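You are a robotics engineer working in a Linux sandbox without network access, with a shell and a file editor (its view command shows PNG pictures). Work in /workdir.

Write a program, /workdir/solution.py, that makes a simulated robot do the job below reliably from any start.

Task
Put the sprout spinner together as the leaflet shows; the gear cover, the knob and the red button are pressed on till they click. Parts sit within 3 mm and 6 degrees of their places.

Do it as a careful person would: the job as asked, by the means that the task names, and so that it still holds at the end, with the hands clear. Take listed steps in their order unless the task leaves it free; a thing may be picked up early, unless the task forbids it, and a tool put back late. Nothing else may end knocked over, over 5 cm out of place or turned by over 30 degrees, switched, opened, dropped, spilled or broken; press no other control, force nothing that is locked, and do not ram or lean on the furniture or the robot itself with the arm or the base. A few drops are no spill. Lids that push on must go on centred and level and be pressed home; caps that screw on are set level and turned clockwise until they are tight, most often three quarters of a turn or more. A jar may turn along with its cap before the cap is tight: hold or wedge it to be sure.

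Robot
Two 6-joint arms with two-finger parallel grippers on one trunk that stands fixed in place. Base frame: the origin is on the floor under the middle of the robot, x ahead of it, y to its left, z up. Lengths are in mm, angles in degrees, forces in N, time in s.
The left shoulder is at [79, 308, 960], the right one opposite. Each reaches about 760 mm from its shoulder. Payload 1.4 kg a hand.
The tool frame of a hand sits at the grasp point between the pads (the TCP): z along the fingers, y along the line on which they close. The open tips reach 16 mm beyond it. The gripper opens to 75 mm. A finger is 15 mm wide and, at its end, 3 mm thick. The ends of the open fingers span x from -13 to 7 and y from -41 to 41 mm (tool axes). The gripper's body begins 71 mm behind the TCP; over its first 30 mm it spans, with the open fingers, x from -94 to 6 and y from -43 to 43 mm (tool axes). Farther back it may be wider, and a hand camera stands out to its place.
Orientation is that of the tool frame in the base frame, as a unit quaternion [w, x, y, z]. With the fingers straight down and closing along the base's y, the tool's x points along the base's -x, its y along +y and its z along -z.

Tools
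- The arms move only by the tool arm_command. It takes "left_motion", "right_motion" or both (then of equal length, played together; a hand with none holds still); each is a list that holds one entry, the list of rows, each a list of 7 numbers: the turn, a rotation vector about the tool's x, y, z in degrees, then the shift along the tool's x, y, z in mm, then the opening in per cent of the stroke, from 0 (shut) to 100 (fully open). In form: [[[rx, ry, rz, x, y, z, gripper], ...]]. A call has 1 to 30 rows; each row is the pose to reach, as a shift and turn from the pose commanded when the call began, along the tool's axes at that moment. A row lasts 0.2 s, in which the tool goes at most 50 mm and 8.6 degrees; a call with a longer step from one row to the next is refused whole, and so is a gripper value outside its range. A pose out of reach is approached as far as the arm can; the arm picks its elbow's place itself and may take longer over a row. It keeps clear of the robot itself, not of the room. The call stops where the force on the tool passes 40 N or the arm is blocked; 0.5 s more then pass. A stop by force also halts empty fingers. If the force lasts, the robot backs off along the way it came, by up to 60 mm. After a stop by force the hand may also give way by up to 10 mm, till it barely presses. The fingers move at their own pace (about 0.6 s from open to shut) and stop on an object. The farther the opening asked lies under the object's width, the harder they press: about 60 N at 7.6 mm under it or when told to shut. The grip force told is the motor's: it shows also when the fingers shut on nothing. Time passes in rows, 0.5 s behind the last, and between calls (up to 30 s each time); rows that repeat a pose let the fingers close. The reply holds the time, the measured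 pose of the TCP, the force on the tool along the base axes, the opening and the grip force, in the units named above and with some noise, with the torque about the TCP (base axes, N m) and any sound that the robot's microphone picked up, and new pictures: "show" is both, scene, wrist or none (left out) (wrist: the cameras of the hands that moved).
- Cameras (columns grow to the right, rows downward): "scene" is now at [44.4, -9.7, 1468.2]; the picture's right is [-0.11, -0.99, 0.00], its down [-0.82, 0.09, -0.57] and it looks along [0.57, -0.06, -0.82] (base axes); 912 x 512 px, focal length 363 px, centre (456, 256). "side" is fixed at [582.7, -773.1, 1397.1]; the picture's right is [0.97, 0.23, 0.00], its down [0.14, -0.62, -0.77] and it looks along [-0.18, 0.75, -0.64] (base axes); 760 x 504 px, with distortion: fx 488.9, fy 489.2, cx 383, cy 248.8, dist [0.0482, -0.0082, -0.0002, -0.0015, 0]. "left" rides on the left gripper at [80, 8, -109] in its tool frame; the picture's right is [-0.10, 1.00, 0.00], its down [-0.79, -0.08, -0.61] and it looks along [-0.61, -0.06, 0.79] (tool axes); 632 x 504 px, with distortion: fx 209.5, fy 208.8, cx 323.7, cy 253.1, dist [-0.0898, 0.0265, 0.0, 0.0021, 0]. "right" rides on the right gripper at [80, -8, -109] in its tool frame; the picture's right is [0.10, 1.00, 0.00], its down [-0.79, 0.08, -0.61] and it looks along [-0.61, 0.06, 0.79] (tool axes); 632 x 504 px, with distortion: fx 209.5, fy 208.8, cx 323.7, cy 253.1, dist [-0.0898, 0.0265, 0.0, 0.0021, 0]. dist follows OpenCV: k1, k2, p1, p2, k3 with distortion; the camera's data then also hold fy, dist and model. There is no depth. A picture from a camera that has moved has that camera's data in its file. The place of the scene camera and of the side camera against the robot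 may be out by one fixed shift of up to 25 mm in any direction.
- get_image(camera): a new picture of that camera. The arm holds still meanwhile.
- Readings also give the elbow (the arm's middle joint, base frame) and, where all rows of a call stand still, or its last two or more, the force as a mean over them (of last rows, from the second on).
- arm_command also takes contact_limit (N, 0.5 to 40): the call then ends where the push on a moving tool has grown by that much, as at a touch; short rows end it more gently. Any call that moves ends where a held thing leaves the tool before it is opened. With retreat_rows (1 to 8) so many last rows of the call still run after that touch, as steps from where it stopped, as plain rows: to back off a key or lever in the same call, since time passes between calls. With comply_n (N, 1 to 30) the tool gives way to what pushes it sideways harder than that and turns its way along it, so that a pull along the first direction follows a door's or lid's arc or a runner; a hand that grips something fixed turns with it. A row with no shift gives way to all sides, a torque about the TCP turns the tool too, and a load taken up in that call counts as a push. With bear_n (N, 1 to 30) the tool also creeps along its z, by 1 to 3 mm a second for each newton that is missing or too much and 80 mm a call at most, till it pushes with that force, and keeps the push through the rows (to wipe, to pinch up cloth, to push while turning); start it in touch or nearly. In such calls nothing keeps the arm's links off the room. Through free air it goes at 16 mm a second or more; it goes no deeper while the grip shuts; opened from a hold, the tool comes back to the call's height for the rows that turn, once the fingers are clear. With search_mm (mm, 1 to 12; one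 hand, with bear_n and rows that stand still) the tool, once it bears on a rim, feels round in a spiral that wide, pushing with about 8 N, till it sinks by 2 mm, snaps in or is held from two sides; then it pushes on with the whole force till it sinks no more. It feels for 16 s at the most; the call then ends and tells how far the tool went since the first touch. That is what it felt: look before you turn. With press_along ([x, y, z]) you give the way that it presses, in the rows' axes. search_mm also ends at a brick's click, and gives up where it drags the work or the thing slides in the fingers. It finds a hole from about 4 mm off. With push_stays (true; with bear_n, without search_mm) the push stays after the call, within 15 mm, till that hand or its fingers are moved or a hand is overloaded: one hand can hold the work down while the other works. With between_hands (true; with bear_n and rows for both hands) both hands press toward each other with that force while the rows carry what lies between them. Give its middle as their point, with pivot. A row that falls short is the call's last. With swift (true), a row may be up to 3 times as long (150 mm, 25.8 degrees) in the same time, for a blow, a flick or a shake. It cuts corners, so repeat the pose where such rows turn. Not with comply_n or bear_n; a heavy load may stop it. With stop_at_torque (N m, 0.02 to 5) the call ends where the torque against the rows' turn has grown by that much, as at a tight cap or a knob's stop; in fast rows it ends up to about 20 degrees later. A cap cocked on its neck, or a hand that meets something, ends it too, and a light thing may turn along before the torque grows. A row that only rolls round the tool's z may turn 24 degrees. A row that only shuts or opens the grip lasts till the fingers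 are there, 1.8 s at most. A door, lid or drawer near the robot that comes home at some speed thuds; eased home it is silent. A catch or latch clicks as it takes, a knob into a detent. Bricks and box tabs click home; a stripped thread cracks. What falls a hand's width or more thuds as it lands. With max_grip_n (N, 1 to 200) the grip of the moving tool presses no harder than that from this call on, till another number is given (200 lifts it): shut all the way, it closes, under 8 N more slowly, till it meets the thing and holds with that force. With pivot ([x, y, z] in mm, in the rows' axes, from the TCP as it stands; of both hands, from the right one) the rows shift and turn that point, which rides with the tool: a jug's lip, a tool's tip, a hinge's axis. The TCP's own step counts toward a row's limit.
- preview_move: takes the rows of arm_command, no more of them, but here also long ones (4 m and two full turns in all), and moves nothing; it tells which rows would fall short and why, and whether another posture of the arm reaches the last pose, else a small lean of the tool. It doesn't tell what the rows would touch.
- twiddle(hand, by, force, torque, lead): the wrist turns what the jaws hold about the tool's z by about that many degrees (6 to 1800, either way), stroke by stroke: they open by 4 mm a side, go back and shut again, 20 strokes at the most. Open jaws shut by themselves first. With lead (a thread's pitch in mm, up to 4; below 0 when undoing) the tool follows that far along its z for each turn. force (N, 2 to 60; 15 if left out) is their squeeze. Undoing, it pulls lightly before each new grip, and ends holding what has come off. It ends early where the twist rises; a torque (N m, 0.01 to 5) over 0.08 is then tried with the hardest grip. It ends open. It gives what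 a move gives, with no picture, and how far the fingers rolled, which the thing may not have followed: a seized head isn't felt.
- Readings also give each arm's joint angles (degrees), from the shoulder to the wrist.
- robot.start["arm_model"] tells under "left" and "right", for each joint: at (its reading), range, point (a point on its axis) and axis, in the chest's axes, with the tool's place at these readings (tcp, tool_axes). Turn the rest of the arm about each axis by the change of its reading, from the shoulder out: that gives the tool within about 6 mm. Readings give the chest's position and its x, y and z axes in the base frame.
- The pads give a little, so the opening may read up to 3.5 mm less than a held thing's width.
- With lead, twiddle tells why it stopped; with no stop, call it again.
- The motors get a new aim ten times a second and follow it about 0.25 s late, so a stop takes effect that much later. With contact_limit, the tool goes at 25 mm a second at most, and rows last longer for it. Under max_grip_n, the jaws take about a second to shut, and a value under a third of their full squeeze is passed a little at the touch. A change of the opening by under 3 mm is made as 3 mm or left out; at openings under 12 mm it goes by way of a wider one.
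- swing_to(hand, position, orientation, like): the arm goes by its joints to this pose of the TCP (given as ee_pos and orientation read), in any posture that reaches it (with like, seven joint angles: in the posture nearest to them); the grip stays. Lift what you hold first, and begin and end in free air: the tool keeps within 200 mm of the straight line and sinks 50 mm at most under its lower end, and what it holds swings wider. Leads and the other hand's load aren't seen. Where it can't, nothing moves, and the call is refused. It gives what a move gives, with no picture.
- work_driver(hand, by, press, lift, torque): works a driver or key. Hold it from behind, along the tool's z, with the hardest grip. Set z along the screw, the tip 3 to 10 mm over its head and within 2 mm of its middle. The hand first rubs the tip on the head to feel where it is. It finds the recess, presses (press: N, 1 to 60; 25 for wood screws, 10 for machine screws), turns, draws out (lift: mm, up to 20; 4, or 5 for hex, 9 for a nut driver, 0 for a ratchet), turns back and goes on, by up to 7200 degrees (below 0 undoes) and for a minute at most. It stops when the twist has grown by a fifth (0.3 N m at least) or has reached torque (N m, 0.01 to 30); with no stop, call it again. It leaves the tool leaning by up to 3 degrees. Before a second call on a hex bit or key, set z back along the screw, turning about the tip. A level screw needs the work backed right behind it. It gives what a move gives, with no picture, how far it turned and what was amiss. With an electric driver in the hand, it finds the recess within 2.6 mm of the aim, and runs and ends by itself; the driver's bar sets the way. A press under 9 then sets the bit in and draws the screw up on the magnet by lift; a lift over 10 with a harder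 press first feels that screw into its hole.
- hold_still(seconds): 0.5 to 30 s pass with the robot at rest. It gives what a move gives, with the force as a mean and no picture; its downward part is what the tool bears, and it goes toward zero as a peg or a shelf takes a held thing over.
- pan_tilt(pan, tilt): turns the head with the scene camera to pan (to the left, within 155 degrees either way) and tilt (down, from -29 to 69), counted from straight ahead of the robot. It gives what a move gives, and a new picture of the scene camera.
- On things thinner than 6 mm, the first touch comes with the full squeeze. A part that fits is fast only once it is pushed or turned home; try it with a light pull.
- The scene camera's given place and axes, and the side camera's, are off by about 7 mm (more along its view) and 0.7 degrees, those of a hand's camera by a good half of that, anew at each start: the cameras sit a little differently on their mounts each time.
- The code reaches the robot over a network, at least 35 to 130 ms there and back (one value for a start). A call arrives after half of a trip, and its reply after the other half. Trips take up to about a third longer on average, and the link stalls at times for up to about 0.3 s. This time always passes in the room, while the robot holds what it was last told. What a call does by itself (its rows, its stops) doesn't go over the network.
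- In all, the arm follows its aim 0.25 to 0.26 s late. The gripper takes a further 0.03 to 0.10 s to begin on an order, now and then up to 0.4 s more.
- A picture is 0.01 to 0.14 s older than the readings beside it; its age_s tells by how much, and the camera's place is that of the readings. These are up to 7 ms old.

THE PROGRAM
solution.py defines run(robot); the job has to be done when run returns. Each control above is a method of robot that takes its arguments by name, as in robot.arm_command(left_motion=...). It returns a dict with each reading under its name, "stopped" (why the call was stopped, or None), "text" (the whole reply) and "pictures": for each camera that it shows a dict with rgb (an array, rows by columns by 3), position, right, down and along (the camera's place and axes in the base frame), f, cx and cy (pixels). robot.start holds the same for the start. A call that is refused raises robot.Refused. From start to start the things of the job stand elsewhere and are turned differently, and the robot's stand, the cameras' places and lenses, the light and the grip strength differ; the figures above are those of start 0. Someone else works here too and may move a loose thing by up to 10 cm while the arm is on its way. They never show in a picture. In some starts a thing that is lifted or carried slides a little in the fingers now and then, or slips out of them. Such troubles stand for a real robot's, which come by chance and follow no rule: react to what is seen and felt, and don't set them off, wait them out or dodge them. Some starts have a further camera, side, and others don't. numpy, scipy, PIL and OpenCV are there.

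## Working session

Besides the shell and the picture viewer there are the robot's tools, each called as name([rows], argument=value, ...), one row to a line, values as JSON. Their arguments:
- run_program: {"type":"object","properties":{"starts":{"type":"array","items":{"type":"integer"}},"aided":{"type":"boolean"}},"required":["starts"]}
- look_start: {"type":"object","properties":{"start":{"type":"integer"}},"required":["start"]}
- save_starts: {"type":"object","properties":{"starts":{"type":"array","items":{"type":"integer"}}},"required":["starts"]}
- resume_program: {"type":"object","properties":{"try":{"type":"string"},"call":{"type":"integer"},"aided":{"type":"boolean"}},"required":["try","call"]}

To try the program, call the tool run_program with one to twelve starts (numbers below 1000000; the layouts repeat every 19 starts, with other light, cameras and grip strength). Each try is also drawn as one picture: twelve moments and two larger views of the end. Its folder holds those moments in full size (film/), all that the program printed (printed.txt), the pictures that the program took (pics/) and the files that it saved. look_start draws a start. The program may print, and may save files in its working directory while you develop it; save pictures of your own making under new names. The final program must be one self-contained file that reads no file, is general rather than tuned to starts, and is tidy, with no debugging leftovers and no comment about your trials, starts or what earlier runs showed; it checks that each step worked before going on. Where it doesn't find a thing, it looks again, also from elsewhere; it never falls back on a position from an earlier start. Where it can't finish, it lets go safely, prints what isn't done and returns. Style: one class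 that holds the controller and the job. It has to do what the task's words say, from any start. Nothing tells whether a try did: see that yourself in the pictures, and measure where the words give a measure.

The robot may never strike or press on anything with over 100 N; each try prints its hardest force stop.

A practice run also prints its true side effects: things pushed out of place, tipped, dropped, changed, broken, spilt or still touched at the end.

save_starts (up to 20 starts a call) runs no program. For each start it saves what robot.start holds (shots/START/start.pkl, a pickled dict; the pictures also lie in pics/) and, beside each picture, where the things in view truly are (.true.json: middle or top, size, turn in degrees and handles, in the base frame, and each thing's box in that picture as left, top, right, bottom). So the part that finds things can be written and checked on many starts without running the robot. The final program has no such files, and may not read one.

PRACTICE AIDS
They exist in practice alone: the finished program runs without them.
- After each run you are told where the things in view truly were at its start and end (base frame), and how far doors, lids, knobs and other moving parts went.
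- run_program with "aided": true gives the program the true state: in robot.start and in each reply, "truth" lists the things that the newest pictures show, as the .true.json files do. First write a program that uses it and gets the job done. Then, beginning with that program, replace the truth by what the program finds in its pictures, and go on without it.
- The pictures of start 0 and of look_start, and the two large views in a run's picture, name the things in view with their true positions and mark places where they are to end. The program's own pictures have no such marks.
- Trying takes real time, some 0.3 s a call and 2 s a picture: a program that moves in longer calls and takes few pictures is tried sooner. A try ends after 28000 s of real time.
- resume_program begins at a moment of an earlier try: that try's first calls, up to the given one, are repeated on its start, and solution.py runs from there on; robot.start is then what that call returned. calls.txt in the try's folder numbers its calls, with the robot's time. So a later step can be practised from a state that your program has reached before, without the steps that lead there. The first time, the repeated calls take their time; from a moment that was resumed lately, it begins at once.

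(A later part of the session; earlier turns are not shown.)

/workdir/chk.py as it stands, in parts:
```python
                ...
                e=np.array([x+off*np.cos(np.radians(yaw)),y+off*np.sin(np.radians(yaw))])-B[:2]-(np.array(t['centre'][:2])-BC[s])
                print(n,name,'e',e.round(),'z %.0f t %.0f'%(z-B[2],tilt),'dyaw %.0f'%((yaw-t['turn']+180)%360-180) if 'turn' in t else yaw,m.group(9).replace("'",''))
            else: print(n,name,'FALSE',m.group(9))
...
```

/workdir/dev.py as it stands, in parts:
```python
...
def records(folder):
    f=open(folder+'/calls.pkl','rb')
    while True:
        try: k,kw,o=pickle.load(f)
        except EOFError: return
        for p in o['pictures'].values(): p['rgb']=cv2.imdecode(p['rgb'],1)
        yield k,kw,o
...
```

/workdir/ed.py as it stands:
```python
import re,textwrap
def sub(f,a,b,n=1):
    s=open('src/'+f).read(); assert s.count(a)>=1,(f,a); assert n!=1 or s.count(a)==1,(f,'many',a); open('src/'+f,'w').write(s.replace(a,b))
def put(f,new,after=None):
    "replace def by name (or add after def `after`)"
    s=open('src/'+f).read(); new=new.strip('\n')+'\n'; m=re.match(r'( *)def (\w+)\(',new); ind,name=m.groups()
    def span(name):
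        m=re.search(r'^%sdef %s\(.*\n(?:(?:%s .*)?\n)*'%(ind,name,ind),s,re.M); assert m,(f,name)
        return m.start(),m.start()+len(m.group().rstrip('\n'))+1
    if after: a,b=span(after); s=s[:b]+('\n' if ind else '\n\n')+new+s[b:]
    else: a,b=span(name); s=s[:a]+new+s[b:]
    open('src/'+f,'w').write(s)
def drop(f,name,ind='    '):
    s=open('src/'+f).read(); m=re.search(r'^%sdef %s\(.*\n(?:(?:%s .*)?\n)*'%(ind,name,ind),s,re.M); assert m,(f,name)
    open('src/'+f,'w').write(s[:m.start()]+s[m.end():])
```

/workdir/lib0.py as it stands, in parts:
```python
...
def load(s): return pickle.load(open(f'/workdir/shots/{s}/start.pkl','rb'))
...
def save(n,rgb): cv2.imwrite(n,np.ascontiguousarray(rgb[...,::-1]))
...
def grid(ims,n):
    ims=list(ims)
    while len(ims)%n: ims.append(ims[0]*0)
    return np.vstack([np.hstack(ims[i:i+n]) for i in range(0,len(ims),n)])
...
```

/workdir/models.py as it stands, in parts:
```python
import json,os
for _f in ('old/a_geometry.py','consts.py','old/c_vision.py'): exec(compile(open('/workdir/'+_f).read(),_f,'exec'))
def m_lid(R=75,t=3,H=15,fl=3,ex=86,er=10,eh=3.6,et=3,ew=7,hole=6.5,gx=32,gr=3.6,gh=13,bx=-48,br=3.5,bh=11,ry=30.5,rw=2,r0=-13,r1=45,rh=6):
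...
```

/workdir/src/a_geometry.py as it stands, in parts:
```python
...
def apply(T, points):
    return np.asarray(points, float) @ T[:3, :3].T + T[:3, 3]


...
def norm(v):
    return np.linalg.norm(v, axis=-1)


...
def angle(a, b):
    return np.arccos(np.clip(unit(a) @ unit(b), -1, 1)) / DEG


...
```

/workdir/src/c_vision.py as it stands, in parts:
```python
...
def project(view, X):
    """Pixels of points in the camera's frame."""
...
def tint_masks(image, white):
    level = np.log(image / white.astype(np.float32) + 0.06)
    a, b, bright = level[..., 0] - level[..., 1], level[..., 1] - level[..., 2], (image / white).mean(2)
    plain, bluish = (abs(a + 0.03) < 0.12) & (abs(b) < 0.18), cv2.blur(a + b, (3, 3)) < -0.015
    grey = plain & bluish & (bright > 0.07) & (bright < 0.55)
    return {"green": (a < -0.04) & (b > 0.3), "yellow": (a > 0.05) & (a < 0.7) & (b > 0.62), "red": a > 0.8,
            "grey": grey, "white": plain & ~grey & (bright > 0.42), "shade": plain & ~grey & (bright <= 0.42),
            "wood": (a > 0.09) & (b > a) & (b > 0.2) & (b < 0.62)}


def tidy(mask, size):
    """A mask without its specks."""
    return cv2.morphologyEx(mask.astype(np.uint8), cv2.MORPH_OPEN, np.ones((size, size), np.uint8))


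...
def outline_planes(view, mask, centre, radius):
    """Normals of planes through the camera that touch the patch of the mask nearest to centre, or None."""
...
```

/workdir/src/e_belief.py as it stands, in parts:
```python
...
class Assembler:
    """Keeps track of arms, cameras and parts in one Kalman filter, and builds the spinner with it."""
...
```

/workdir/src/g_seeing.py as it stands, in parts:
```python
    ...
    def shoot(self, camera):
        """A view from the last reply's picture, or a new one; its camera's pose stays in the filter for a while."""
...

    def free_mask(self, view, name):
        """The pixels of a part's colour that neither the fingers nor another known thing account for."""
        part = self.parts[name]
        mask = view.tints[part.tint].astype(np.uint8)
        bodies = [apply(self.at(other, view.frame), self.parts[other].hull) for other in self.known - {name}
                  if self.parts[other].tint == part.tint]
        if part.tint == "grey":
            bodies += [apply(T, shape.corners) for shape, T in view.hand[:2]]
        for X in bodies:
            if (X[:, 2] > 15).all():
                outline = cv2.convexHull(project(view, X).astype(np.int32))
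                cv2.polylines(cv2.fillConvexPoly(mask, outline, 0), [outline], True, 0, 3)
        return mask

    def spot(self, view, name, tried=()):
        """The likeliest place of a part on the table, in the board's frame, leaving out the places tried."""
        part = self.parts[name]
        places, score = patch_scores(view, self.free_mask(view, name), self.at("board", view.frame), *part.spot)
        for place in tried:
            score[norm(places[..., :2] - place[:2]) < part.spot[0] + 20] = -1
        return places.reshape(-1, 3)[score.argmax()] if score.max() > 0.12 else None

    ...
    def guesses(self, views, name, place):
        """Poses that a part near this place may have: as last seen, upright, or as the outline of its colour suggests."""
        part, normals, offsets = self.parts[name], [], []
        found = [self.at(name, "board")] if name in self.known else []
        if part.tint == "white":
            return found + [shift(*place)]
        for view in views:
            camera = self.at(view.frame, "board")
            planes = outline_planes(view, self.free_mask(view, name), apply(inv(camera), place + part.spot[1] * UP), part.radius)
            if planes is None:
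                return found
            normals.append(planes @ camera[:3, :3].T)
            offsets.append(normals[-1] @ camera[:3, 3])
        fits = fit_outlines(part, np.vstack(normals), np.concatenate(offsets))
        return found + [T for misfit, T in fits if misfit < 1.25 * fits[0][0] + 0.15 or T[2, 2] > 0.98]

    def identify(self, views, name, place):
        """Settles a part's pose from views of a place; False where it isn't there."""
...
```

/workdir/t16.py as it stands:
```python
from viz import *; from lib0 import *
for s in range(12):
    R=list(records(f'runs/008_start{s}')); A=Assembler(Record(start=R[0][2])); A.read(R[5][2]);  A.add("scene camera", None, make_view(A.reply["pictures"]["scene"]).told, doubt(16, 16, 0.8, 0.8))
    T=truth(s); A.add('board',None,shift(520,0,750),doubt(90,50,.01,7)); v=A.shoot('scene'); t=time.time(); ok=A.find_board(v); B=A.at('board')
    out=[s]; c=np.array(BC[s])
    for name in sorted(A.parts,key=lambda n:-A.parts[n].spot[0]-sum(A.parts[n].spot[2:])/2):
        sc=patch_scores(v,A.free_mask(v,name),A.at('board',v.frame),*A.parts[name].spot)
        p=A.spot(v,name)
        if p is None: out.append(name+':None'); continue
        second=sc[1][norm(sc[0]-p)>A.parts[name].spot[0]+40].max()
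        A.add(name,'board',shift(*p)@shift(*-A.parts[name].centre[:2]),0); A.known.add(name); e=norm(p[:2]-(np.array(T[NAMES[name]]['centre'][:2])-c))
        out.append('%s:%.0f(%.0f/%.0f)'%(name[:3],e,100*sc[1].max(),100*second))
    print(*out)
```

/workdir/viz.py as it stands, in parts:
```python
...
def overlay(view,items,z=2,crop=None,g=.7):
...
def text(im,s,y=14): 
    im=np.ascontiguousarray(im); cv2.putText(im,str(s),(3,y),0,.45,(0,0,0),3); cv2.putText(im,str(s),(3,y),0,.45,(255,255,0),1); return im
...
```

View /workdir/v/a.png

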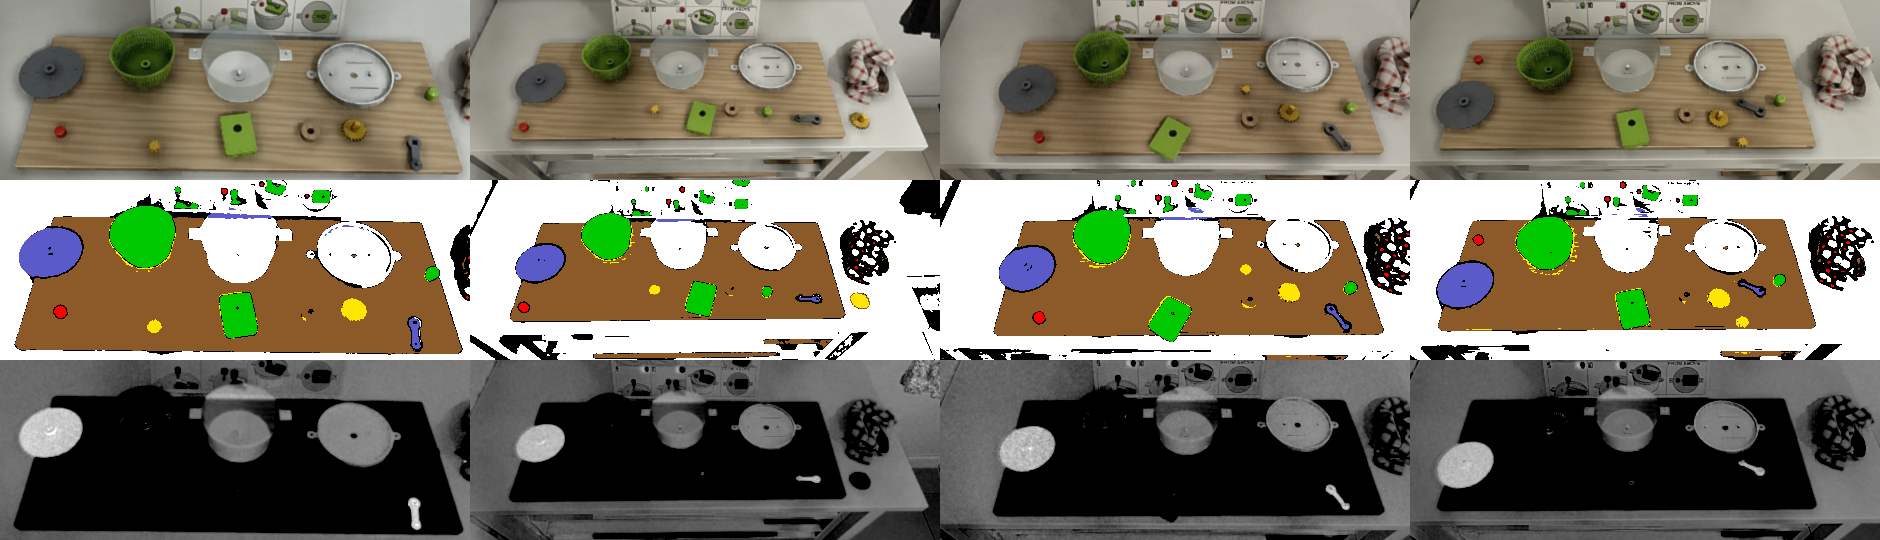

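```bash
cd /workdir && python - <<'E'
from ed import *
sub('c_vision.py','''    plain, bluish = (abs(a + 0.03) < 0.12) & (abs(b) < 0.18), cv2.blur(a + b, (3, 3)) < -0.015
    grey = plain & bluish & (bright > 0.07) & (bright < 0.55)
''','''    plain = (abs(a + 0.03) < 0.12) & (abs(b) < 0.18)
    dark = plain & (bright > 0.07) & (bright < 0.55)
    grey = dark & (cv2.dilate(tidy(dark & (a + b < -0.06), 2), np.ones((7, 7), np.uint8)) > 0)
''')
E
python t16.py | cut -c1-200
```

```text
0 bas:6(95/34) lid:3(80/70) bow:1(67/45) pla:3(99/9) gea:5(95/16) cra:4(73/9) lar:3(100/37) sma:1(97/30) kno:2(97/73) but:2(96/0)
1 bas:8(96/32) lid:5(82/66) bow:2(67/46) pla:4(99/11) gea:2(97/15) cra:1(87/13) lar:2(100/30) sma:1(95/18) kno:3(97/71) but:0(98/0)
2 bas:8(97/32) lid:6(86/75) bow:3(67/45) pla:4(98/14) gea:2(95/17) cra:440(82/78) lar:1(99/35) sma:1(99/20) kno:3(98/54) but:0(100/0)
3 bas:6(96/32) lid:4(82/67) bow:2(67/46) pla:4(99/7) gea:1(97/16) cra:6(70/3) lar:16(91/39) sma:1(99/31) kno:3(99/68) but:1(96/0)
4 bas:4(96/32) lid:3(80/69) bow:4(68/52) pla:4(92/10) gea:5(93/18) cra:1(83/11) lar:2(98/35) sma:4(99/24) kno:2(98/68) but:2(99/0)
5 bas:9(95/32) lid:7(75/66) bow:2(67/46) pla:4(99/8) gea:2(96/15) cra:4(71/9) lar:2(98/35) sma:1(99/38) kno:4(99/59) but:4(98/0)
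6 bas:8(95/31) lid:6(83/67) bow:2(67/48) pla:10(85/8) gea:2(97/16) cra:1(78/11) lar:3(100/34) sma:2(98/28) kno:3(96/40) but:0(91/0)
7 bas:7(97/32) lid:1(81/68) bow:2(68/47) pla:4(99/7) gea:2(94/14) cra:6(58/2) lar:2(99/34) sma:4(96/34) kno:3(97/72) but:1(99/0)
8 bas:4(93/33) lid:5(79/67) bow:2(68/46) pla:4(99/9) gea:4(96/16) cra:1(86/12) lar:8(72/34) sma:1(98/15) kno:2(95/71) but:2(92/0)
9 bas:8(94/32) lid:5(83/66) bow:2(67/51) pla:4(97/9) gea:2(94/16) cra:0(77/8) lar:1(97/30) sma:1(91/17) kno:12(97/49) but:1(98/0)
10 bas:6(96/33) lid:3(78/65) bow:2(67/38) pla:5(98/10) gea:2(96/16) cra:3(75/11) lar:2(100/34) sma:1(99/14) kno:3(97/64) but:2(90/0)
11 bas:7(97/32) lid:1(80/71) bow:2(67/44) pla:4(98/8) gea:3(96/16) cra:3(72/71) lar:2(98/34) sma:1(99/11) kno:12(98/52) but:1(94/0)
```

```bash
cd /workdir && python - <<'E'
from ed import *
put('g_seeing.py','''
    def free_mask(self, view, name):
        """The pixels of a part's colour; those that the fingers or another known thing may account for count less."""
        part = self.parts[name]
        mask, free = view.tints[part.tint], np.ones(view.image.shape[:2], np.float32)
        bodies = [(0.6 * (self.parts[other].tint != part.tint), apply(self.at(other, view.frame), self.parts[other].hull))
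                  for other in self.known - {name}]
        bodies += [(0.6 * (part.tint != "grey"), apply(T, shape.corners)) for shape, T in view.hand[:2]]
        for share, X in sorted(bodies, key=lambda body: -body[0]):
            if (X[:, 2] > 15).all():
                outline = cv2.convexHull(project(view, X).astype(np.int32))
                cv2.polylines(cv2.fillConvexPoly(free, outline, share), [outline], True, share, 3)
        return mask * free
''')
sub('g_seeing.py',"outline_planes(view, self.free_mask(view, name), apply(inv(camera), place + part.spot[1] * UP), part.radius)","outline_planes(view, self.free_mask(view, name) > 0, apply(inv(camera), place + part.spot[1] * UP), part.radius)")
E
sed -i "s/t\['turn'\]/t['yaw']/; s/'turn' in t/'yaw' in t/" chk.py; python t16.py | grep -o "cra:[^ ]*" | tr '\n' ' '
```

```text
cra:4(73/9) cra:1(87/13) cra:1(78/49) cra:6(70/3) cra:1(83/11) cra:4(71/9) cra:1(78/11) cra:6(58/2) cra:1(86/12) cra:0(77/8) cra:3(75/11) cra:3(72/43) 
```

run_program(starts=[8,12,15,17,18,2])

```text
start 8: the program ran to its end; ended at 154 s after 34 calls; force stops 0; side effects: none; picture: runs/009_start8/film.png
truly, at the start (base frame, mm): spinner bowl middle [624.0, 20.0, 799.0], turned -90.0 degrees; spinner basket middle [644.0, 210.0, 783.0], turned -90.0 degrees; drive plate middle [517.0, 399.0, 765.0], turned -132.0 degrees; spinner lid middle [627.0, -236.0, 763.0], turned 179.0 degrees; small gear middle [478.0, -51.0, 766.0], turned -109.0 degrees; large gear middle [446.0, -389.0, 767.0], turned 111.0 degrees; spinner crank middle [489.0, -271.0, 767.0], turned -90.0 degrees; gear cover middle [483.0, 120.0, 763.0], turned 110.0 degrees; crank knob middle [564.0, -342.0, 769.0], turned -113.0 degrees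; brake button middle [678.0, 335.0, 763.0], turned -136.0 degrees; door lever middle [289.0, 672.0, 1021.0], turned to -0.0 degrees (shut 0.0, open 40.0); door middle [0.0, 672.0, 999.0], turned to 0.0 degrees (shut 0.0, open 100.0); spinner board middle [574.0, 20.0, 755.0], turned -90.0 degrees
truly, at the end (base frame, mm): spinner bowl middle [624.0, 20.0, 799.0], turned -90.0 degrees; spinner basket middle [644.0, 210.0, 783.0], turned -90.0 degrees; drive plate middle [517.0, 399.0, 765.0], turned -132.0 degrees; spinner lid middle [627.0, -236.0, 763.0], turned 179.0 degrees; small gear middle [478.0, -51.0, 766.0], turned -109.0 degrees; large gear middle [446.0, -389.0, 767.0], turned 111.0 degrees; spinner crank middle [489.0, -271.0, 767.0], turned -90.0 degrees; gear cover middle [483.0, 120.0, 763.0], turned 110.0 degrees; crank knob middle [564.0, -342.0, 769.0], turned -113.0 degrees; brake button middle [678.0, 335.0, 763.0], turned -136.0 degrees; checked napkin middle [620.0, -492.0, 761.0], its own corners [[627.0, -447.0, 741.0], [517.0, -470.0, 742.0], [645.0, -500.0, 780.0], [709.0, -546.0, 741.0]], 27% lying open; door lever middle [289.0, 672.0, 1021.0], turned to -0.0 degrees (shut 0.0, open 40.0); spinner board middle [574.0, 20.0, 755.0], turned -90.0 degrees
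truly, parts that move: door lever turns from 0 (shut) to 40 (open) degrees: -0 at the start, -0 to -0 on the way, -0 at the end; door turns from 0 (shut) to 100 (open) degrees: 0 at the start, 0 to 0 on the way, 0 at the end
placed 0 calls 34

start 12: the program ran to its end; ended at 145 s after 33 calls; force stops 0; side effects: none; picture: runs/009_start12/film.png
truly, at the start (base frame, mm): spinner bowl middle [549.0, -76.0, 799.0], turned 19.0 degrees; spinner basket middle [594.0, 110.0, 783.0], turned -90.0 degrees; drive plate middle [474.0, 341.0, 761.0], turned 146.0 degrees; spinner lid middle [579.0, -315.0, 763.0], turned -90.0 degrees; small gear middle [391.0, -205.0, 766.0], turned 78.0 degrees; large gear middle [439.0, -280.0, 771.0], turned -90.0 degrees; spinner crank middle [528.0, -470.0, 767.0], turned 65.0 degrees; gear cover middle [406.0, 91.0, 763.0], turned -17.0 degrees; crank knob middle [447.0, -513.0, 753.0], turned 2.0 degrees; brake button middle [612.0, 205.0, 763.0], turned -121.0 degrees; door lever middle [239.0, 572.0, 1021.0], turned to -0.0 degrees (shut 0.0, open 40.0); spinner board middle [524.0, -80.0, 755.0], turned -90.0 degrees; door middle [-50.0, 572.0, 999.0], turned to 0.0 degrees (shut 0.0, open 100.0)
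truly, at the end (base frame, mm): spinner bowl middle [549.0, -76.0, 799.0], turned 19.0 degrees; spinner basket middle [594.0, 110.0, 783.0], turned -90.0 degrees; drive plate middle [474.0, 341.0, 761.0], turned 146.0 degrees; spinner lid middle [579.0, -315.0, 763.0], turned -90.0 degrees; small gear middle [391.0, -205.0, 766.0], turned 78.0 degrees; large gear middle [439.0, -280.0, 771.0], turned -90.0 degrees; spinner crank middle [528.0, -470.0, 767.0], turned 65.0 degrees; gear cover middle [406.0, 91.0, 763.0], turned -17.0 degrees; crank knob middle [447.0, -513.0, 753.0], turned 2.0 degrees; brake button middle [612.0, 205.0, 763.0], turned -121.0 degrees; checked napkin middle [570.0, -592.0, 761.0], its own corners [[577.0, -547.0, 741.0], [467.0, -570.0, 742.0], [595.0, -600.0, 780.0], [659.0, -646.0, 741.0]], 27% lying open; door lever middle [239.0, 572.0, 1021.0], turned to -0.0 degrees (shut 0.0, open 40.0); spinner board middle [524.0, -80.0, 755.0], turned -90.0 degrees
truly, parts that move: door lever turns from 0 (shut) to 40 (open) degrees: -0 at the start, -0 to -0 on the way, -0 at the end; door turns from 0 (shut) to 100 (open) degrees: 0 at the start, 0 to 0 on the way, 0 at the end
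21 the plate is not to be seen
placed 0 calls 33

start 15: the program ran to its end; ended at 189 s after 50 calls; force stops 0; side effects: none; picture: runs/009_start15/film.png
truly, at the start (base frame, mm): spinner bowl middle [524.0, 20.0, 799.0], turned -90.0 degrees; spinner basket middle [544.0, 210.0, 783.0], turned -90.0 degrees; drive plate middle [470.0, 435.0, 762.0], turned 97.0 degrees; spinner lid middle [521.0, -273.0, 763.0], turned 99.0 degrees; small gear middle [352.0, 136.0, 766.0], turned -46.0 degrees; large gear middle [383.0, -439.0, 755.0], turned -94.0 degrees; spinner crank middle [389.0, -271.0, 767.0], turned -90.0 degrees; gear cover middle [379.0, 33.0, 763.0], turned -142.0 degrees; crank knob middle [365.0, -359.0, 769.0], turned 134.0 degrees; brake button middle [362.0, 330.0, 763.0], turned 55.0 degrees; door lever middle [189.0, 672.0, 1021.0], turned to -0.0 degrees (shut 0.0, open 40.0); spinner board middle [474.0, 20.0, 755.0], turned -90.0 degrees; door middle [-100.0, 672.0, 999.0], turned to 0.0 degrees (shut 0.0, open 100.0)
truly, at the end (base frame, mm): spinner bowl middle [524.0, 20.0, 799.0], turned -90.0 degrees; spinner basket middle [544.0, 210.0, 783.0], turned -90.0 degrees; drive plate middle [470.0, 435.0, 762.0], turned 97.0 degrees; spinner lid middle [521.0, -273.0, 763.0], turned 99.0 degrees; small gear middle [352.0, 136.0, 766.0], turned -46.0 degrees; large gear middle [383.0, -439.0, 755.0], turned -94.0 degrees; spinner crank middle [389.0, -271.0, 767.0], turned -90.0 degrees; gear cover middle [379.0, 33.0, 763.0], turned -142.0 degrees; crank knob middle [365.0, -359.0, 769.0], turned 134.0 degrees; brake button middle [362.0, 330.0, 763.0], turned 55.0 degrees; checked napkin middle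 [520.0, -492.0, 761.0], its own corners [[527.0, -447.0, 741.0], [417.0, -470.0, 742.0], [545.0, -500.0, 780.0], [609.0, -546.0, 741.0]], 27% lying open; door lever middle [189.0, 672.0, 1021.0], turned to -0.0 degrees (shut 0.0, open 40.0)
truly, parts that move: door lever turns from 0 (shut) to 40 (open) degrees: -0 at the start, -0 to -0 on the way, -0 at the end; door turns from 0 (shut) to 100 (open) degrees: 0 at the start, 0 to 0 on the way, 0 at the end
25 the plate is not to be seen
43 the crank is not to be seen
placed 0 calls 50

start 17: the program ran to its end; ended at 165 s after 38 calls; force stops 0; side effects: none; picture: runs/009_start17/film.png
truly, at the start (base frame, mm): spinner bowl middle [624.0, 20.0, 799.0], turned -90.0 degrees; spinner basket middle [644.0, 210.0, 783.0], turned -90.0 degrees; drive plate middle [494.0, 429.0, 763.0], turned -178.0 degrees; spinner lid middle [629.0, -215.0, 763.0], turned -90.0 degrees; small gear middle [484.0, -78.0, 766.0], turned 155.0 degrees; large gear middle [484.0, -230.0, 771.0], turned 9.0 degrees; spinner crank middle [516.0, -411.0, 749.0], turned -11.0 degrees; gear cover middle [474.0, 128.0, 763.0], turned -145.0 degrees; crank knob middle [521.0, -314.0, 769.0], turned 9.0 degrees; brake button middle [658.0, 378.0, 763.0], turned -22.0 degrees; door lever middle [289.0, 672.0, 1021.0], turned to -0.0 degrees (shut 0.0, open 40.0); door middle [0.0, 672.0, 999.0], turned to 0.0 degrees (shut 0.0, open 100.0); checked napkin middle [620.0, -492.0, 761.0], its own corners [[627.0, -447.0, 741.0], [517.0, -470.0, 742.0], [645.0, -500.0, 780.0], [709.0, -546.0, 741.0]], 27% lying open
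truly, at the end (base frame, mm): spinner bowl middle [624.0, 20.0, 799.0], turned -90.0 degrees; spinner basket middle [644.0, 210.0, 783.0], turned -90.0 degrees; drive plate middle [492.0, 430.0, 763.0], turned -180.0 degrees; spinner lid middle [629.0, -215.0, 763.0], turned -90.0 degrees; small gear middle [584.0, -88.0, 764.0], turned 92.0 degrees; large gear middle [484.0, -230.0, 771.0], turned 9.0 degrees; spinner crank middle [516.0, -411.0, 749.0], turned -11.0 degrees; gear cover middle [474.0, 128.0, 763.0], turned -145.0 degrees; crank knob middle [521.0, -314.0, 769.0], turned 9.0 degrees; brake button middle [658.0, 378.0, 763.0], turned -22.0 degrees; checked napkin middle [620.0, -492.0, 761.0], its own corners [[627.0, -447.0, 741.0], [517.0, -470.0, 742.0], [645.0, -500.0, 780.0], [709.0, -546.0, 741.0]], 27% lying open; door lever middle [289.0, 672.0, 1021.0], turned to -0.0 degrees (shut 0.0, open 40.0); spinner board middle [574.0, 20.0, 755.0], turned -90.0 degrees
truly, parts that move: door lever turns from 0 (shut) to 40 (open) degrees: -0 at the start, -0 to -0 on the way, -0 at the end; door turns from 0 (shut) to 100 (open) degrees: 0 at the start, 0 to 0 on the way, 0 at the end
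placed 0 calls 38

start 18: the program ran to its end; ended at 150 s after 34 calls; force stops 0; side effects: none; picture: runs/009_start18/film.png
truly, at the start (base frame, mm): spinner bowl middle [526.0, 49.0, 799.0], turned -90.0 degrees; spinner basket middle [545.0, 240.0, 783.0], turned -90.0 degrees; drive plate middle [447.0, 443.0, 765.0], turned 10.0 degrees; spinner lid middle [532.0, -186.0, 763.0], turned -90.0 degrees; small gear middle [329.0, 172.0, 766.0], turned -21.0 degrees; large gear middle [363.0, -192.0, 771.0], turned 179.0 degrees; spinner crank middle [502.0, -321.0, 767.0], turned 177.0 degrees; gear cover middle [379.0, 258.0, 763.0], turned 19.0 degrees; crank knob middle [389.0, -367.0, 751.0], turned -177.0 degrees; brake button middle [452.0, 336.0, 763.0], turned 97.0 degrees; door lever middle [189.0, 722.0, 1021.0], turned to -0.0 degrees (shut 0.0, open 40.0); spinner board middle [476.0, 49.0, 755.0], turned -90.0 degrees
truly, at the end (base frame, mm): spinner bowl middle [526.0, 49.0, 799.0], turned -90.0 degrees; spinner basket middle [545.0, 240.0, 783.0], turned -90.0 degrees; drive plate middle [447.0, 443.0, 765.0], turned 10.0 degrees; spinner lid middle [532.0, -186.0, 763.0], turned -90.0 degrees; small gear middle [329.0, 172.0, 766.0], turned -21.0 degrees; large gear middle [363.0, -192.0, 771.0], turned 179.0 degrees; spinner crank middle [502.0, -321.0, 767.0], turned 177.0 degrees; gear cover middle [379.0, 258.0, 763.0], turned 19.0 degrees; crank knob middle [389.0, -367.0, 751.0], turned -177.0 degrees; brake button middle [452.0, 336.0, 763.0], turned 97.0 degrees; checked napkin middle [520.0, -442.0, 761.0], its own corners [[527.0, -397.0, 741.0], [417.0, -420.0, 742.0], [545.0, -450.0, 780.0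], [609.0, -496.0, 741.0]], 27% lying open; door lever middle [189.0, 722.0, 1021.0], turned to -0.0 degrees (shut 0.0, open 40.0); spinner board middle [476.0, 49.0, 755.0], turned -90.0 degrees
truly, parts that move: door lever turns from 0 (shut) to 40 (open) degrees: -0 at the start, -0 to -0 on the way, -0 at the end
placed 0 calls 34

start 2: the program ran to its end; ended at 153 s after 34 calls; force stops 0; side effects: none; picture: runs/009_start2/film.png
truly, at the start (base frame, mm): spinner bowl middle [524.0, -30.0, 799.0], turned -90.0 degrees; spinner basket middle [544.0, 160.0, 783.0], turned -90.0 degrees; drive plate middle [525.0, 348.0, 765.0], turned -128.0 degrees; spinner lid middle [529.0, -265.0, 763.0], turned -90.0 degrees; small gear middle [358.0, 123.0, 766.0], turned -57.0 degrees; large gear middle [403.0, -244.0, 771.0], turned -14.0 degrees; spinner crank middle [354.0, -347.0, 767.0], turned 171.0 degrees; gear cover middle [388.0, -27.0, 763.0], turned 9.0 degrees; crank knob middle [480.0, -407.0, 769.0], turned 13.0 degrees; brake button middle [390.0, 300.0, 763.0], turned -23.0 degrees; spinner board middle [474.0, -30.0, 755.0], turned -90.0 degrees
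truly, at the end (base frame, mm): spinner bowl middle [524.0, -30.0, 799.0], turned -90.0 degrees; spinner basket middle [544.0, 160.0, 783.0], turned -90.0 degrees; drive plate middle [525.0, 348.0, 765.0], turned -128.0 degrees; spinner lid middle [529.0, -265.0, 763.0], turned -90.0 degrees; small gear middle [358.0, 123.0, 766.0], turned -57.0 degrees; large gear middle [403.0, -244.0, 771.0], turned -14.0 degrees; spinner crank middle [354.0, -347.0, 767.0], turned 171.0 degrees; gear cover middle [388.0, -27.0, 763.0], turned 9.0 degrees; crank knob middle [480.0, -407.0, 769.0], turned 13.0 degrees; brake button middle [390.0, 300.0, 763.0], turned -23.0 degrees; checked napkin middle [520.0, -542.0, 761.0], its own corners [[527.0, -497.0, 741.0], [417.0, -520.0, 742.0], [545.0, -550.0, 780.0], [609.0, -596.0, 741.0]], 27% lying open; door lever middle [189.0, 622.0, 1021.0], turned to -0.0 degrees (shut 0.0, open 40.0); spinner board middle [474.0, -30.0, 755.0], turned -90.0 degrees
truly, parts that move: door lever turns from 0 (shut) to 40 (open) degrees: -0 at the start, -0 to -0 on the way, -0 at the end
placed 0 calls 34
```

```bash
cd /workdir && python chk.py 009 | cut -c1-150
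```

```text
-- 2
8 basket e [ 2. -1.] z -6 t 0 dyaw 90 [0.43/0.47 t2, 0.06/0.31 t10, 0.02/0.33 t141, 0.01/0.27 t90, 0.01/0.26 t130, 0.01/0.24 t70, 0.01/0.26 t57] 1.3s
8 plate e [ 4. -2.] z -3 t 0 dyaw 153 [0.99/0.82 t1, 0.00/0.00 t158, 0.00/0.00 t5, 0.00/0.46 t88, 0.00/0.27 t95, 0.00/0.13 t68, 0.00/0.15 t107] 1.1s
8 gear cover e [ 1. -2.] z 0 t 0 dyaw -1 [0.79/0.64 t2, 0.28/0.32 t177, 0.29/0.33 t177, 0.57/0.54 t3, 0.76/0.64 t2, 0.24/0.35 t178, 0.26/0.41 t178] 1.
12 lid e [-0.  1.] z 0 t 0 dyaw -0 [0.91/0.73 t0, 0.90/0.72 t0] 3.8s
12 bowl e [0. 1.] z 0 t 0 dyaw -0 [0.62/0.50 t0, 0.62/0.50 t0] 2.2s
12 crank e [0. 2.] z 0 t 0 dyaw -1 [0.38/0.30 t1, 0.59/0.48 t0, 0.45/0.63 t173, 0.25/0.42 t51, 0.26/0.36 t51, 0.31/0.39 t141, 0.18/0.40 t69] 1.0s
15 plate e [1. 1.] z -1 t 0 dyaw -167 [0.87/0.69 t0, 0.85/0.69 t0, 0.39/0.49 t179] 0.5s
17 button e [1. 0.] z -2 t 0 dyaw 23 [0.90/0.73 t1, 0.59/0.68 t173, 0.89/0.72 t1, 0.39/0.51 t82, 0.38/0.48 t97, 0.35/0.47 t105, 0.34/0.52 t81] 0.5s
19 basket e [1. 0.] z -2 t 0 dyaw 90 [0.65/0.53 t0, 0.64/0.52 t0] 0.4s
21 small gear e [0. 1.] z -1 t 6 dyaw -31 [0.28/0.24 t3, 0.14/0.21 t142, 0.31/0.25 t5, 0.17/0.18 t40, 0.11/0.15 t60, 0.13/0.14 t128, 0.17/0.21 t36] 0.
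24 gear cover e [2. 1.] z -4 t 0 dyaw 0 [0.73/0.65 t2, 0.30/0.30 t179, 0.58/0.52 t2, 0.67/0.61 t4, 0.15/0.22 t171] 0.6s
26 bowl e [2. 1.] z -4 t 0 dyaw 0 [0.72/0.58 t0, 0.72/0.58 t0] 1.5s
28 large gear e [1. 1.] z -3 t 0 dyaw 34 [0.48/0.40 t3, 0.47/0.39 t3, 0.05/0.43 t177] 0.7s
30 lid e [1. 0.] z -3 t 0 dyaw -0 [0.88/0.72 t0, 0.88/0.72 t0] 2.6s
32 crank e [2. 1.] z -4 t 0 dyaw -0 [0.93/0.74 t1, 0.93/0.74 t1, 0.21/0.28 t71, 0.35/0.59 t174, 0.16/0.35 t57, 0.15/0.37 t61, 0.30/0.33 t137] 0.6s
34 knob e [1. 1.] z -4 t 0 dyaw -13 [0.89/0.71 t2, 0.87/0.70 t1] 0.2s
-- 8
8 basket e [ 2. -2.] z -8 t 0 dyaw 95 [0.16/0.32 t8, 0.43/0.48 t1, 0.01/0.30 t142, 0.01/0.23 t58, 0.12/0.28 t173, 0.01/0.21 t56, 0.01/0.27 t89] 1.2s
8 plate e [ 0. -1.] z -1 t 1 dyaw 126 [0.85/0.78 t1] 0.6s
8 gear cover e [-0. -1.] z -3 t 3 dyaw 1 [0.03/0.14 t17, 0.28/0.29 t172, 0.77/0.64 t3, 0.62/0.51 t1, 0.32/0.32 t179] 1.0s
12 lid e [-1.  0.] z 1 t 0 dyaw 0 [0.80/0.64 t0, 0.80/0.64 t0] 3.2s
12 bowl e [-0.  0.] z 1 t 0 dyaw -0 [0.59/0.48 t0, 0.59/0.48 t0] 2.2s
12 crank e [-1.  1.] z 1 t 0 dyaw 0 [0.00/0.00 t0, 0.34/0.58 t142, 0.23/0.35 t34, 0.91/0.73 t3, 0.18/0.27 t98, 0.39/0.58 t117, 0.16/0.33 t122] 1.1s
15 plate e [ 1. -1.] z 2 t 0 dyaw 82 [0.74/0.68 t1, 0.72/0.68 t1, 0.47/0.48 t178] 0.5s
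17 button e [ 2. -2.] z 2 t 0 dyaw 136 [0.84/0.70 t1, 0.35/0.49 t71, 0.30/0.45 t114, 0.68/0.61 t10, 0.52/0.61 t173, 0.45/0.59 t98, 0.38/0.56 t77] 0.5s
19 basket e [ 1. -2.] z 4 t 0 dyaw 95 [0.54/0.44 t0, 0.53/0.43 t1, 0.01/0.15 t128, 0.01/0.12 t130, 0.14/0.18 t171, 0.01/0.07 t59, 0.01/0.17 t51] 0.8s
21 gear cover e [ 1. -1.] z 5 t 0 dyaw -0 [0.83/0.66 t2, 0.32/0.32 t179, 0.20/0.22 t171, 0.82/0.66 t2, 0.61/0.49 t2] 0.7s
23 bowl e [ 1. -3.] z 4 t 0 dyaw 2 [0.62/0.50 t0, 0.62/0.50 t0] 1.7s
26 small gear e [ 0. -2.] z 2 t 0 dyaw 178 [0.54/0.45 t3, 0.50/0.45 t10, 0.29/0.30 t127] 0.5s
28 lid e [-2. -3.] z 3 t 0 dyaw 0 [0.88/0.71 t0, 0.88/0.71 t0] 2.3s
30 crank e [-1. -1.] z 3 t 0 dyaw -1 [1.05/0.84 t1, 1.04/0.84 t1, 0.28/0.46 t157, 0.30/0.61 t126, 0.25/0.34 t55, 0.15/0.31 t160, 0.12/0.32 t156] 0.6s
32 knob e [-2. -2.] z 4 t 0 dyaw 110 [0.86/0.69 t2, 0.87/0.70 t2] 0.2s
34 large gear e [-2.  9.] z 3 t 39 dyaw -104 [0.20/0.16 t4, 0.36/0.38 t39, 0.35/0.37 t38] 0.7s
-- 12
8 bowl e [ 1. -0.] z 0 t 0 dyaw 1 [0.70/0.58 t0, 0.70/0.58 t0] 2.3s
8 basket e [-2.  1.] z -3 t 0 dyaw 90 [0.40/0.42 t2, 0.34/0.42 t2, 0.02/0.31 t141, 0.02/0.22 t56, 0.01/0.24 t136, 0.16/0.27 t162, 0.01/0.21 t66] 1.3s
8 gear cover e [-1. -1.] z -3 t 0 dyaw 1 [0.81/0.66 t1, 0.65/0.53 t1, 0.38/0.39 t177, 0.35/0.36 t178, 0.62/0.58 t4, 0.06/0.27 t157, 0.07/0.21 t163] 1.
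12 lid e [2. 1.] z 0 t 0 dyaw 0 [0.87/0.69 t0, 0.87/0.70 t0] 3.8s
12 crank FALSE ['0.00/0.00 t0'] 0.1s
15 button e [1. 2.] z -0 t 0 dyaw 122 [0.65/0.58 t5, 0.55/0.61 t179, 0.54/0.60 t179, 0.51/0.58 t12, 0.34/0.40 t93, 0.38/0.50 t87, 0.23/0.32 t115] 0.5s
17 basket e [1. 1.] z 0 t 0 dyaw 86 [0.51/0.44 t2, 0.55/0.45 t1] 0.3s
19 gear cover e [ 1. -2.] z -0 t 0 dyaw 1 [0.82/0.69 t1, 0.62/0.53 t2, 0.24/0.25 t173, 0.77/0.66 t2, 0.18/0.21 t171] 0.6s
21 >>> the plate is not to be seen
23 bowl e [ 3. -0.] z -0 t 0 dyaw 1 [0.69/0.56 t0, 0.69/0.56 t0] 1.4s
25 small gear e [ 3. -1.] z -3 t 0 dyaw -144 [0.48/0.41 t2, 0.38/0.38 t12, 0.17/0.19 t94, 0.32/0.32 t15, 0.24/0.26 t136, 0.27/0.28 t125, 0.31/0.32 t12
27 large gear e [ 3. -1.] z -3 t 0 dyaw 1 [0.45/0.39 t4, 0.47/0.40 t4, 0.05/0.44 t178, 0.04/0.28 t160, 0.30/0.30 t11, 0.04/0.21 t60] 1.1s
29 lid e [4. 0.] z -3 t 0 dyaw 0 [0.89/0.72 t0, 0.89/0.72 t0] 2.5s
31 crank e [ 4. -0.] z -3 t 0 dyaw 175 [0.00/0.00 t0, 0.04/0.14 t63, 0.07/0.20 t138, 0.13/0.13 t43, 0.07/0.15 t58, 0.08/0.11 t120, 0.18/0.14 t5] 0.6s
33 knob e [ 5. -1.] z -19 t 0 dyaw 3 [0.09/0.27 t4, 0.95/0.76 t2] 0.2s
-- 15
8 basket e [ 2. -2.] z -0 t 1 dyaw 87 [0.37/0.43 t4, 0.19/0.32 t5, 0.00/0.25 t119, 0.03/0.21 t165, 0.01/0.22 t68, 0.01/0.15 t69, 0.00/0.15 t113] 1.2s
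8 gear cover e [ 2. -4.] z 1 t 0 dyaw -2 [0.09/0.31 t15, 0.29/0.34 t179, 0.59/0.61 t5, 0.31/0.35 t179, 0.58/0.54 t1, 0.03/0.18 t106, 0.04/0.25 t104] 1
12 lid e [-3. -0.] z 1 t 0 dyaw -0 [0.87/0.70 t0, 0.87/0.70 t0] 3.7s
12 bowl e [-0. -0.] z 0 t 0 dyaw -0 [0.64/0.52 t0, 0.65/0.52 t0] 2.6s
12 crank FALSE ['0.00/0.00 t0', '0.03/0.08 t71', '0.00/0.00 t59', '0.00/0.00 t123', '0.00/0.00 t107', '0.00/0.00 t64', '0.00/0.00 t19'] 1.0s
15 button e [2. 0.] z -2 t 0 dyaw -66 [0.88/0.72 t2, 0.60/0.65 t173, 0.89/0.72 t2, 0.41/0.53 t85, 0.39/0.47 t91, 0.35/0.44 t101, 0.37/0.52 t83] 0.5s
17 basket e [2. 1.] z -2 t 0 dyaw 84 [0.49/0.41 t1, 0.55/0.44 t0] 0.4s
19 small gear e [ 2. -0.] z -2 t 0 dyaw 36 [0.58/0.47 t2, 0.17/0.21 t67, 0.45/0.37 t7, 0.17/0.24 t143, 0.16/0.23 t130, 0.14/0.18 t124, 0.27/0.28 t130]
21 gear cover e [0. 0.] z -2 t 0 dyaw 1 [0.76/0.62 t2, 0.64/0.53 t2, 0.30/0.31 t174, 0.77/0.63 t2, 0.35/0.35 t179] 0.6s
23 bowl e [1. 0.] z -2 t 0 dyaw -0 [0.66/0.55 t0, 0.67/0.55 t0] 1.4s
25 >>> the plate is not to be seen
27 crank FALSE ['0.00/0.00 t0', '0.02/0.27 t51', '0.01/0.24 t135', '0.00/0.00 t122', '0.01/0.15 t43', '0.00/0.00 t97', '0.00/0.00 t27'] 0.6s
31 crank FALSE ['0.01/0.22 t64', '0.01/0.28 t132', '0.02/0.24 t53', '0.01/0.13 t106', '0.01/0.18 t50'] 0.4s
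35 crank FALSE [] 0.0s
39 crank FALSE ['0.00/0.00 t130', '0.01/0.06 t81', '0.01/0.05 t67', '0.01/0.06 t100', '0.00/0.00 t36', '0.00/0.00 t25'] 0.5s
43 crank FALSE ['0.00/0.00 t131', '0.00/0.00 t66', '0.02/0.11 t42', '0.00/0.00 t118', '0.01/0.04 t87', '0.00/0.00 t22'] 0.4s
43 >>> the crank is not to be seen
46 lid e [-1. -0.] z -3 t 0 dyaw -0 [0.88/0.71 t0, 0.88/0.71 t0] 2.1s
48 knob e [-2.  0.] z -4 t 0 dyaw -138 [0.85/0.68 t1, 0.85/0.68 t1] 0.2s
50 large gear e [-3.  1.] z -20 t 0 dyaw 179 [0.03/0.13 t2, 0.33/0.37 t7, 0.18/0.29 t10, 0.05/0.47 t180, 0.03/0.25 t68, 0.03/0.19 t78, 0.04/0.24 t111]
-- 17
8 basket e [ 3. -2.] z -7 t 0 dyaw 90 [0.44/0.47 t3, 0.53/0.47 t3, 0.02/0.18 t166, 0.00/0.05 t60, 0.01/0.26 t69, 0.00/0.09 t97, 0.00/0.22 t111] 1.1s
8 plate e [ 5. -2.] z -5 t 14 dyaw -148 [0.17/0.18 t14] 0.5s
8 gear cover e [ 2. -1.] z -5 t 0 dyaw -1 [0.17/0.32 t12, 0.36/0.37 t179, 0.70/0.56 t1, 0.38/0.39 t179, 0.89/0.71 t3, 0.17/0.27 t166, 0.34/0.36 t178] 
12 lid e [-3. -0.] z 1 t 0 dyaw -0 [0.92/0.74 t0, 0.92/0.74 t0] 3.6s
12 bowl e [-0.  0.] z 1 t 0 dyaw -0 [0.61/0.49 t0, 0.59/0.48 t0] 2.4s
12 crank FALSE ['0.00/0.00 t0'] 0.1s
15 plate e [ 3. -1.] z 1 t 14 dyaw 178 [0.57/0.60 t14, 0.63/0.63 t14, 0.38/0.44 t165, 0.63/0.64 t14, 0.01/0.29 t115, 0.01/0.28 t65, 0.00/0.17 t81] 0.9
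17 button e [ 5. -0.] z 0 t 0 dyaw 18 [0.95/0.77 t1, 0.58/0.61 t175, 0.96/0.78 t2, 0.38/0.47 t79, 0.39/0.49 t114, 0.42/0.52 t67, 0.37/0.42 t105] 0.5s
19 basket e [ 3. -0.] z 0 t 0 dyaw 90 [0.49/0.41 t2, 0.54/0.43 t1] 0.4s
21 gear cover e [3. 1.] z 1 t 0 dyaw 0 [0.88/0.71 t1, 0.38/0.39 t179, 0.38/0.39 t179, 0.88/0.71 t1, 0.36/0.42 t5] 0.6s
23 bowl e [ 1. -1.] z 0 t 0 dyaw -0 [0.63/0.51 t0, 0.64/0.51 t0] 1.6s
26 small gear FALSE ['0.00/0.00 t0'] 0.1s
30 small gear e [108.  -9.] z 0 t 50 dyaw 133 [0.29/0.29 t153, 0.33/0.33 t52, 0.32/0.32 t62, 0.29/0.30 t156, 0.26/0.27 t128, 0.16/0.32 t32] 0.7s
32 lid e [-2. -1.] z -0 t 0 dyaw -1 [0.96/0.77 t0, 0.95/0.77 t0] 2.2s
34 large gear e [-3.  1.] z -1 t 0 dyaw -66 [0.49/0.43 t3, 0.51/0.43 t0] 0.6s
36 knob e [-4. -0.] z -0 t 0 dyaw -10 [0.87/0.70 t2, 0.84/0.68 t1] 0.2s
38 crank e [-2. 10.] z 3 t 147 dyaw -1 [0.00/0.00 t0, 0.10/0.12 t67, 0.09/0.11 t12, 0.14/0.15 t146, 0.10/0.10 t148, 0.10/0.10 t66, 0.10/0.12 t101] 0.7
-- 18
8 bowl e [ 1. -1.] z -1 t 0 dyaw 0 [0.73/0.59 t0, 0.73/0.59 t0] 2.6s
8 basket e [ 1. -1.] z -5 t 0 dyaw 92 [0.42/0.45 t2, 0.45/0.44 t2, 0.02/0.33 t140, 0.01/0.19 t30, 0.01/0.23 t75, 0.01/0.29 t138] 1.0s
8 plate e [ 3. -0.] z -4 t 0 dyaw -55 [0.24/0.19 t1] 0.4s
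8 gear cover e [ 2. -1.] z -5 t 6 dyaw 0 [0.66/0.62 t4, 0.74/0.62 t1, 0.60/0.53 t2, 0.12/0.27 t170, 0.14/0.27 t170, 0.19/0.24 t167] 1.0s
12 lid e [-0.  1.] z 1 t 0 dyaw 0 [0.87/0.72 t0, 0.87/0.72 t0] 4.0s
12 crank e [-0.  1.] z 1 t 0 dyaw -0 [0.26/0.22 t7, 0.15/0.18 t67, 0.15/0.23 t67, 0.09/0.18 t62, 0.16/0.17 t60, 0.49/0.40 t2, 0.17/0.20 t173] 1.1s
15 plate e [-0.  1.] z 2 t 0 dyaw 4 [0.78/0.62 t0, 0.79/0.63 t0, 0.34/0.44 t179] 0.6s
17 button e [-0.  0.] z 1 t 0 dyaw -97 [0.88/0.70 t1, 0.60/0.68 t177, 0.84/0.68 t5, 0.40/0.53 t84] 0.3s
19 gear cover e [1. 0.] z 0 t 0 dyaw -1 [0.78/0.65 t1, 0.22/0.24 t171, 0.15/0.20 t171, 0.60/0.51 t1, 0.74/0.63 t1, 0.29/0.31 t179] 0.8s
21 basket e [ 2. -1.] z 1 t 0 dyaw 91 [0.64/0.52 t0, 0.64/0.51 t0, 0.11/0.22 t148, 0.03/0.16 t135, 0.23/0.24 t158, 0.02/0.22 t58, 0.01/0.19 t101] 0.8s
23 small gear e [1. 0.] z 1 t 0 dyaw 75 [0.50/0.40 t2, 0.11/0.19 t135, 0.16/0.24 t135, 0.13/0.21 t61, 0.29/0.30 t16, 0.14/0.22 t81, 0.26/0.27 t132] 0.
25 bowl e [ 2. -1.] z 1 t 0 dyaw 0 [0.69/0.55 t0, 0.69/0.55 t0] 1.5s
28 lid e [1. 1.] z 1 t 0 dyaw 0 [0.85/0.69 t0, 0.85/0.69 t0] 2.5s
30 large gear e [1. 1.] z -1 t 0 dyaw -164 [0.40/0.41 t6, 0.52/0.43 t1, 0.04/0.44 t177] 0.7s
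32 crank e [ 1. -0.] z -0 t 0 dyaw -0 [0.78/0.63 t0, 0.15/0.26 t73, 0.09/0.23 t74, 0.78/0.63 t1, 0.18/0.31 t80, 0.30/0.40 t165, 0.08/0.13 t169] 0.8s
34 knob e [ 2. 14.] z -5 t 85 dyaw 172 [0.26/0.21 t3, 0.76/0.78 t85, 0.46/0.46 t100, 0.52/0.64 t117] 0.3s
```

```bash
cd /workdir && cat >> viz.py <<'E'
def snaps(folder):
    f=open(folder+'/snaps.pkl','rb')
    while True:
        try: yield pickle.load(f)
        except EOFError: return
class Run:
    "a recorded try: restore the assembler at a snapshot"
    def __init__(s,folder): s.R=list(records(folder)); s.S=list(snaps(folder)); s.A=Assembler(Record(start=s.R[0][2])); s.s=int(folder.split('start')[1].strip('/'))%19
    def restore(s,snap):
        for k,v in copy.deepcopy(snap['state']).items(): setattr(s.A,k,v)
        return s.A
    def view(s,n,cam):
        sn=[x for x in s.S if x['tag']=='view' and x['n']==n and x['camera']==cam][-1]; A=s.restore(sn)
        A.reply={'pictures':dict(s.R[n][2]['pictures'])}; A.views=[]; keep=dict(A.nodes),A.P.copy(); v=A.shoot(cam); A.nodes,A.P=keep; v.frame=sn['frame']; v.n=n; return v
    def idents(s,name=None):
        for sn in s.S:
            if sn['tag']=='identify' and name in(None,sn['name']):
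                vs=[s.view(n,c) for n,c,f in sn['views']]; s.restore(sn); yield sn,vs
E
cat > t19.py <<'E'
from viz import *; from lib0 import *
ims=[]
for s in (2,12,18):
    r=Run(f'runs/009_start{s}'); A=r.A
    for name in ('small gear','large gear','plate'):
        L=[x for x in r.S if x['tag']=='identify' and x['name']==name]
        for sn,vs in r.idents(name):
            if sn is not L[-1]: continue
            A.identify(vs,name,sn['place'])
            for v in vs:
                T=A.at(name,v.frame); c=apply(T,[0,0,12]); u=project(v,c); rr=int((20 if name!='large gear' else 28)*209/c[2])
                ims.append(text(cv2.resize(overlay(v,[],1,(int(u[0])-rr,int(u[1])-rr,int(u[0])+rr,int(u[1])+rr)),(300,300),interpolation=cv2.INTER_CUBIC)[::-1,::-1],(s,int(norm(c)),int(angle(T[:3,2],-c)),rr*2)))
    while len(ims)%6: ims.append(ims[0]*0)
save('v/a.png',grid(ims,6))
E
python t19.py
```

```text
(no output)
```

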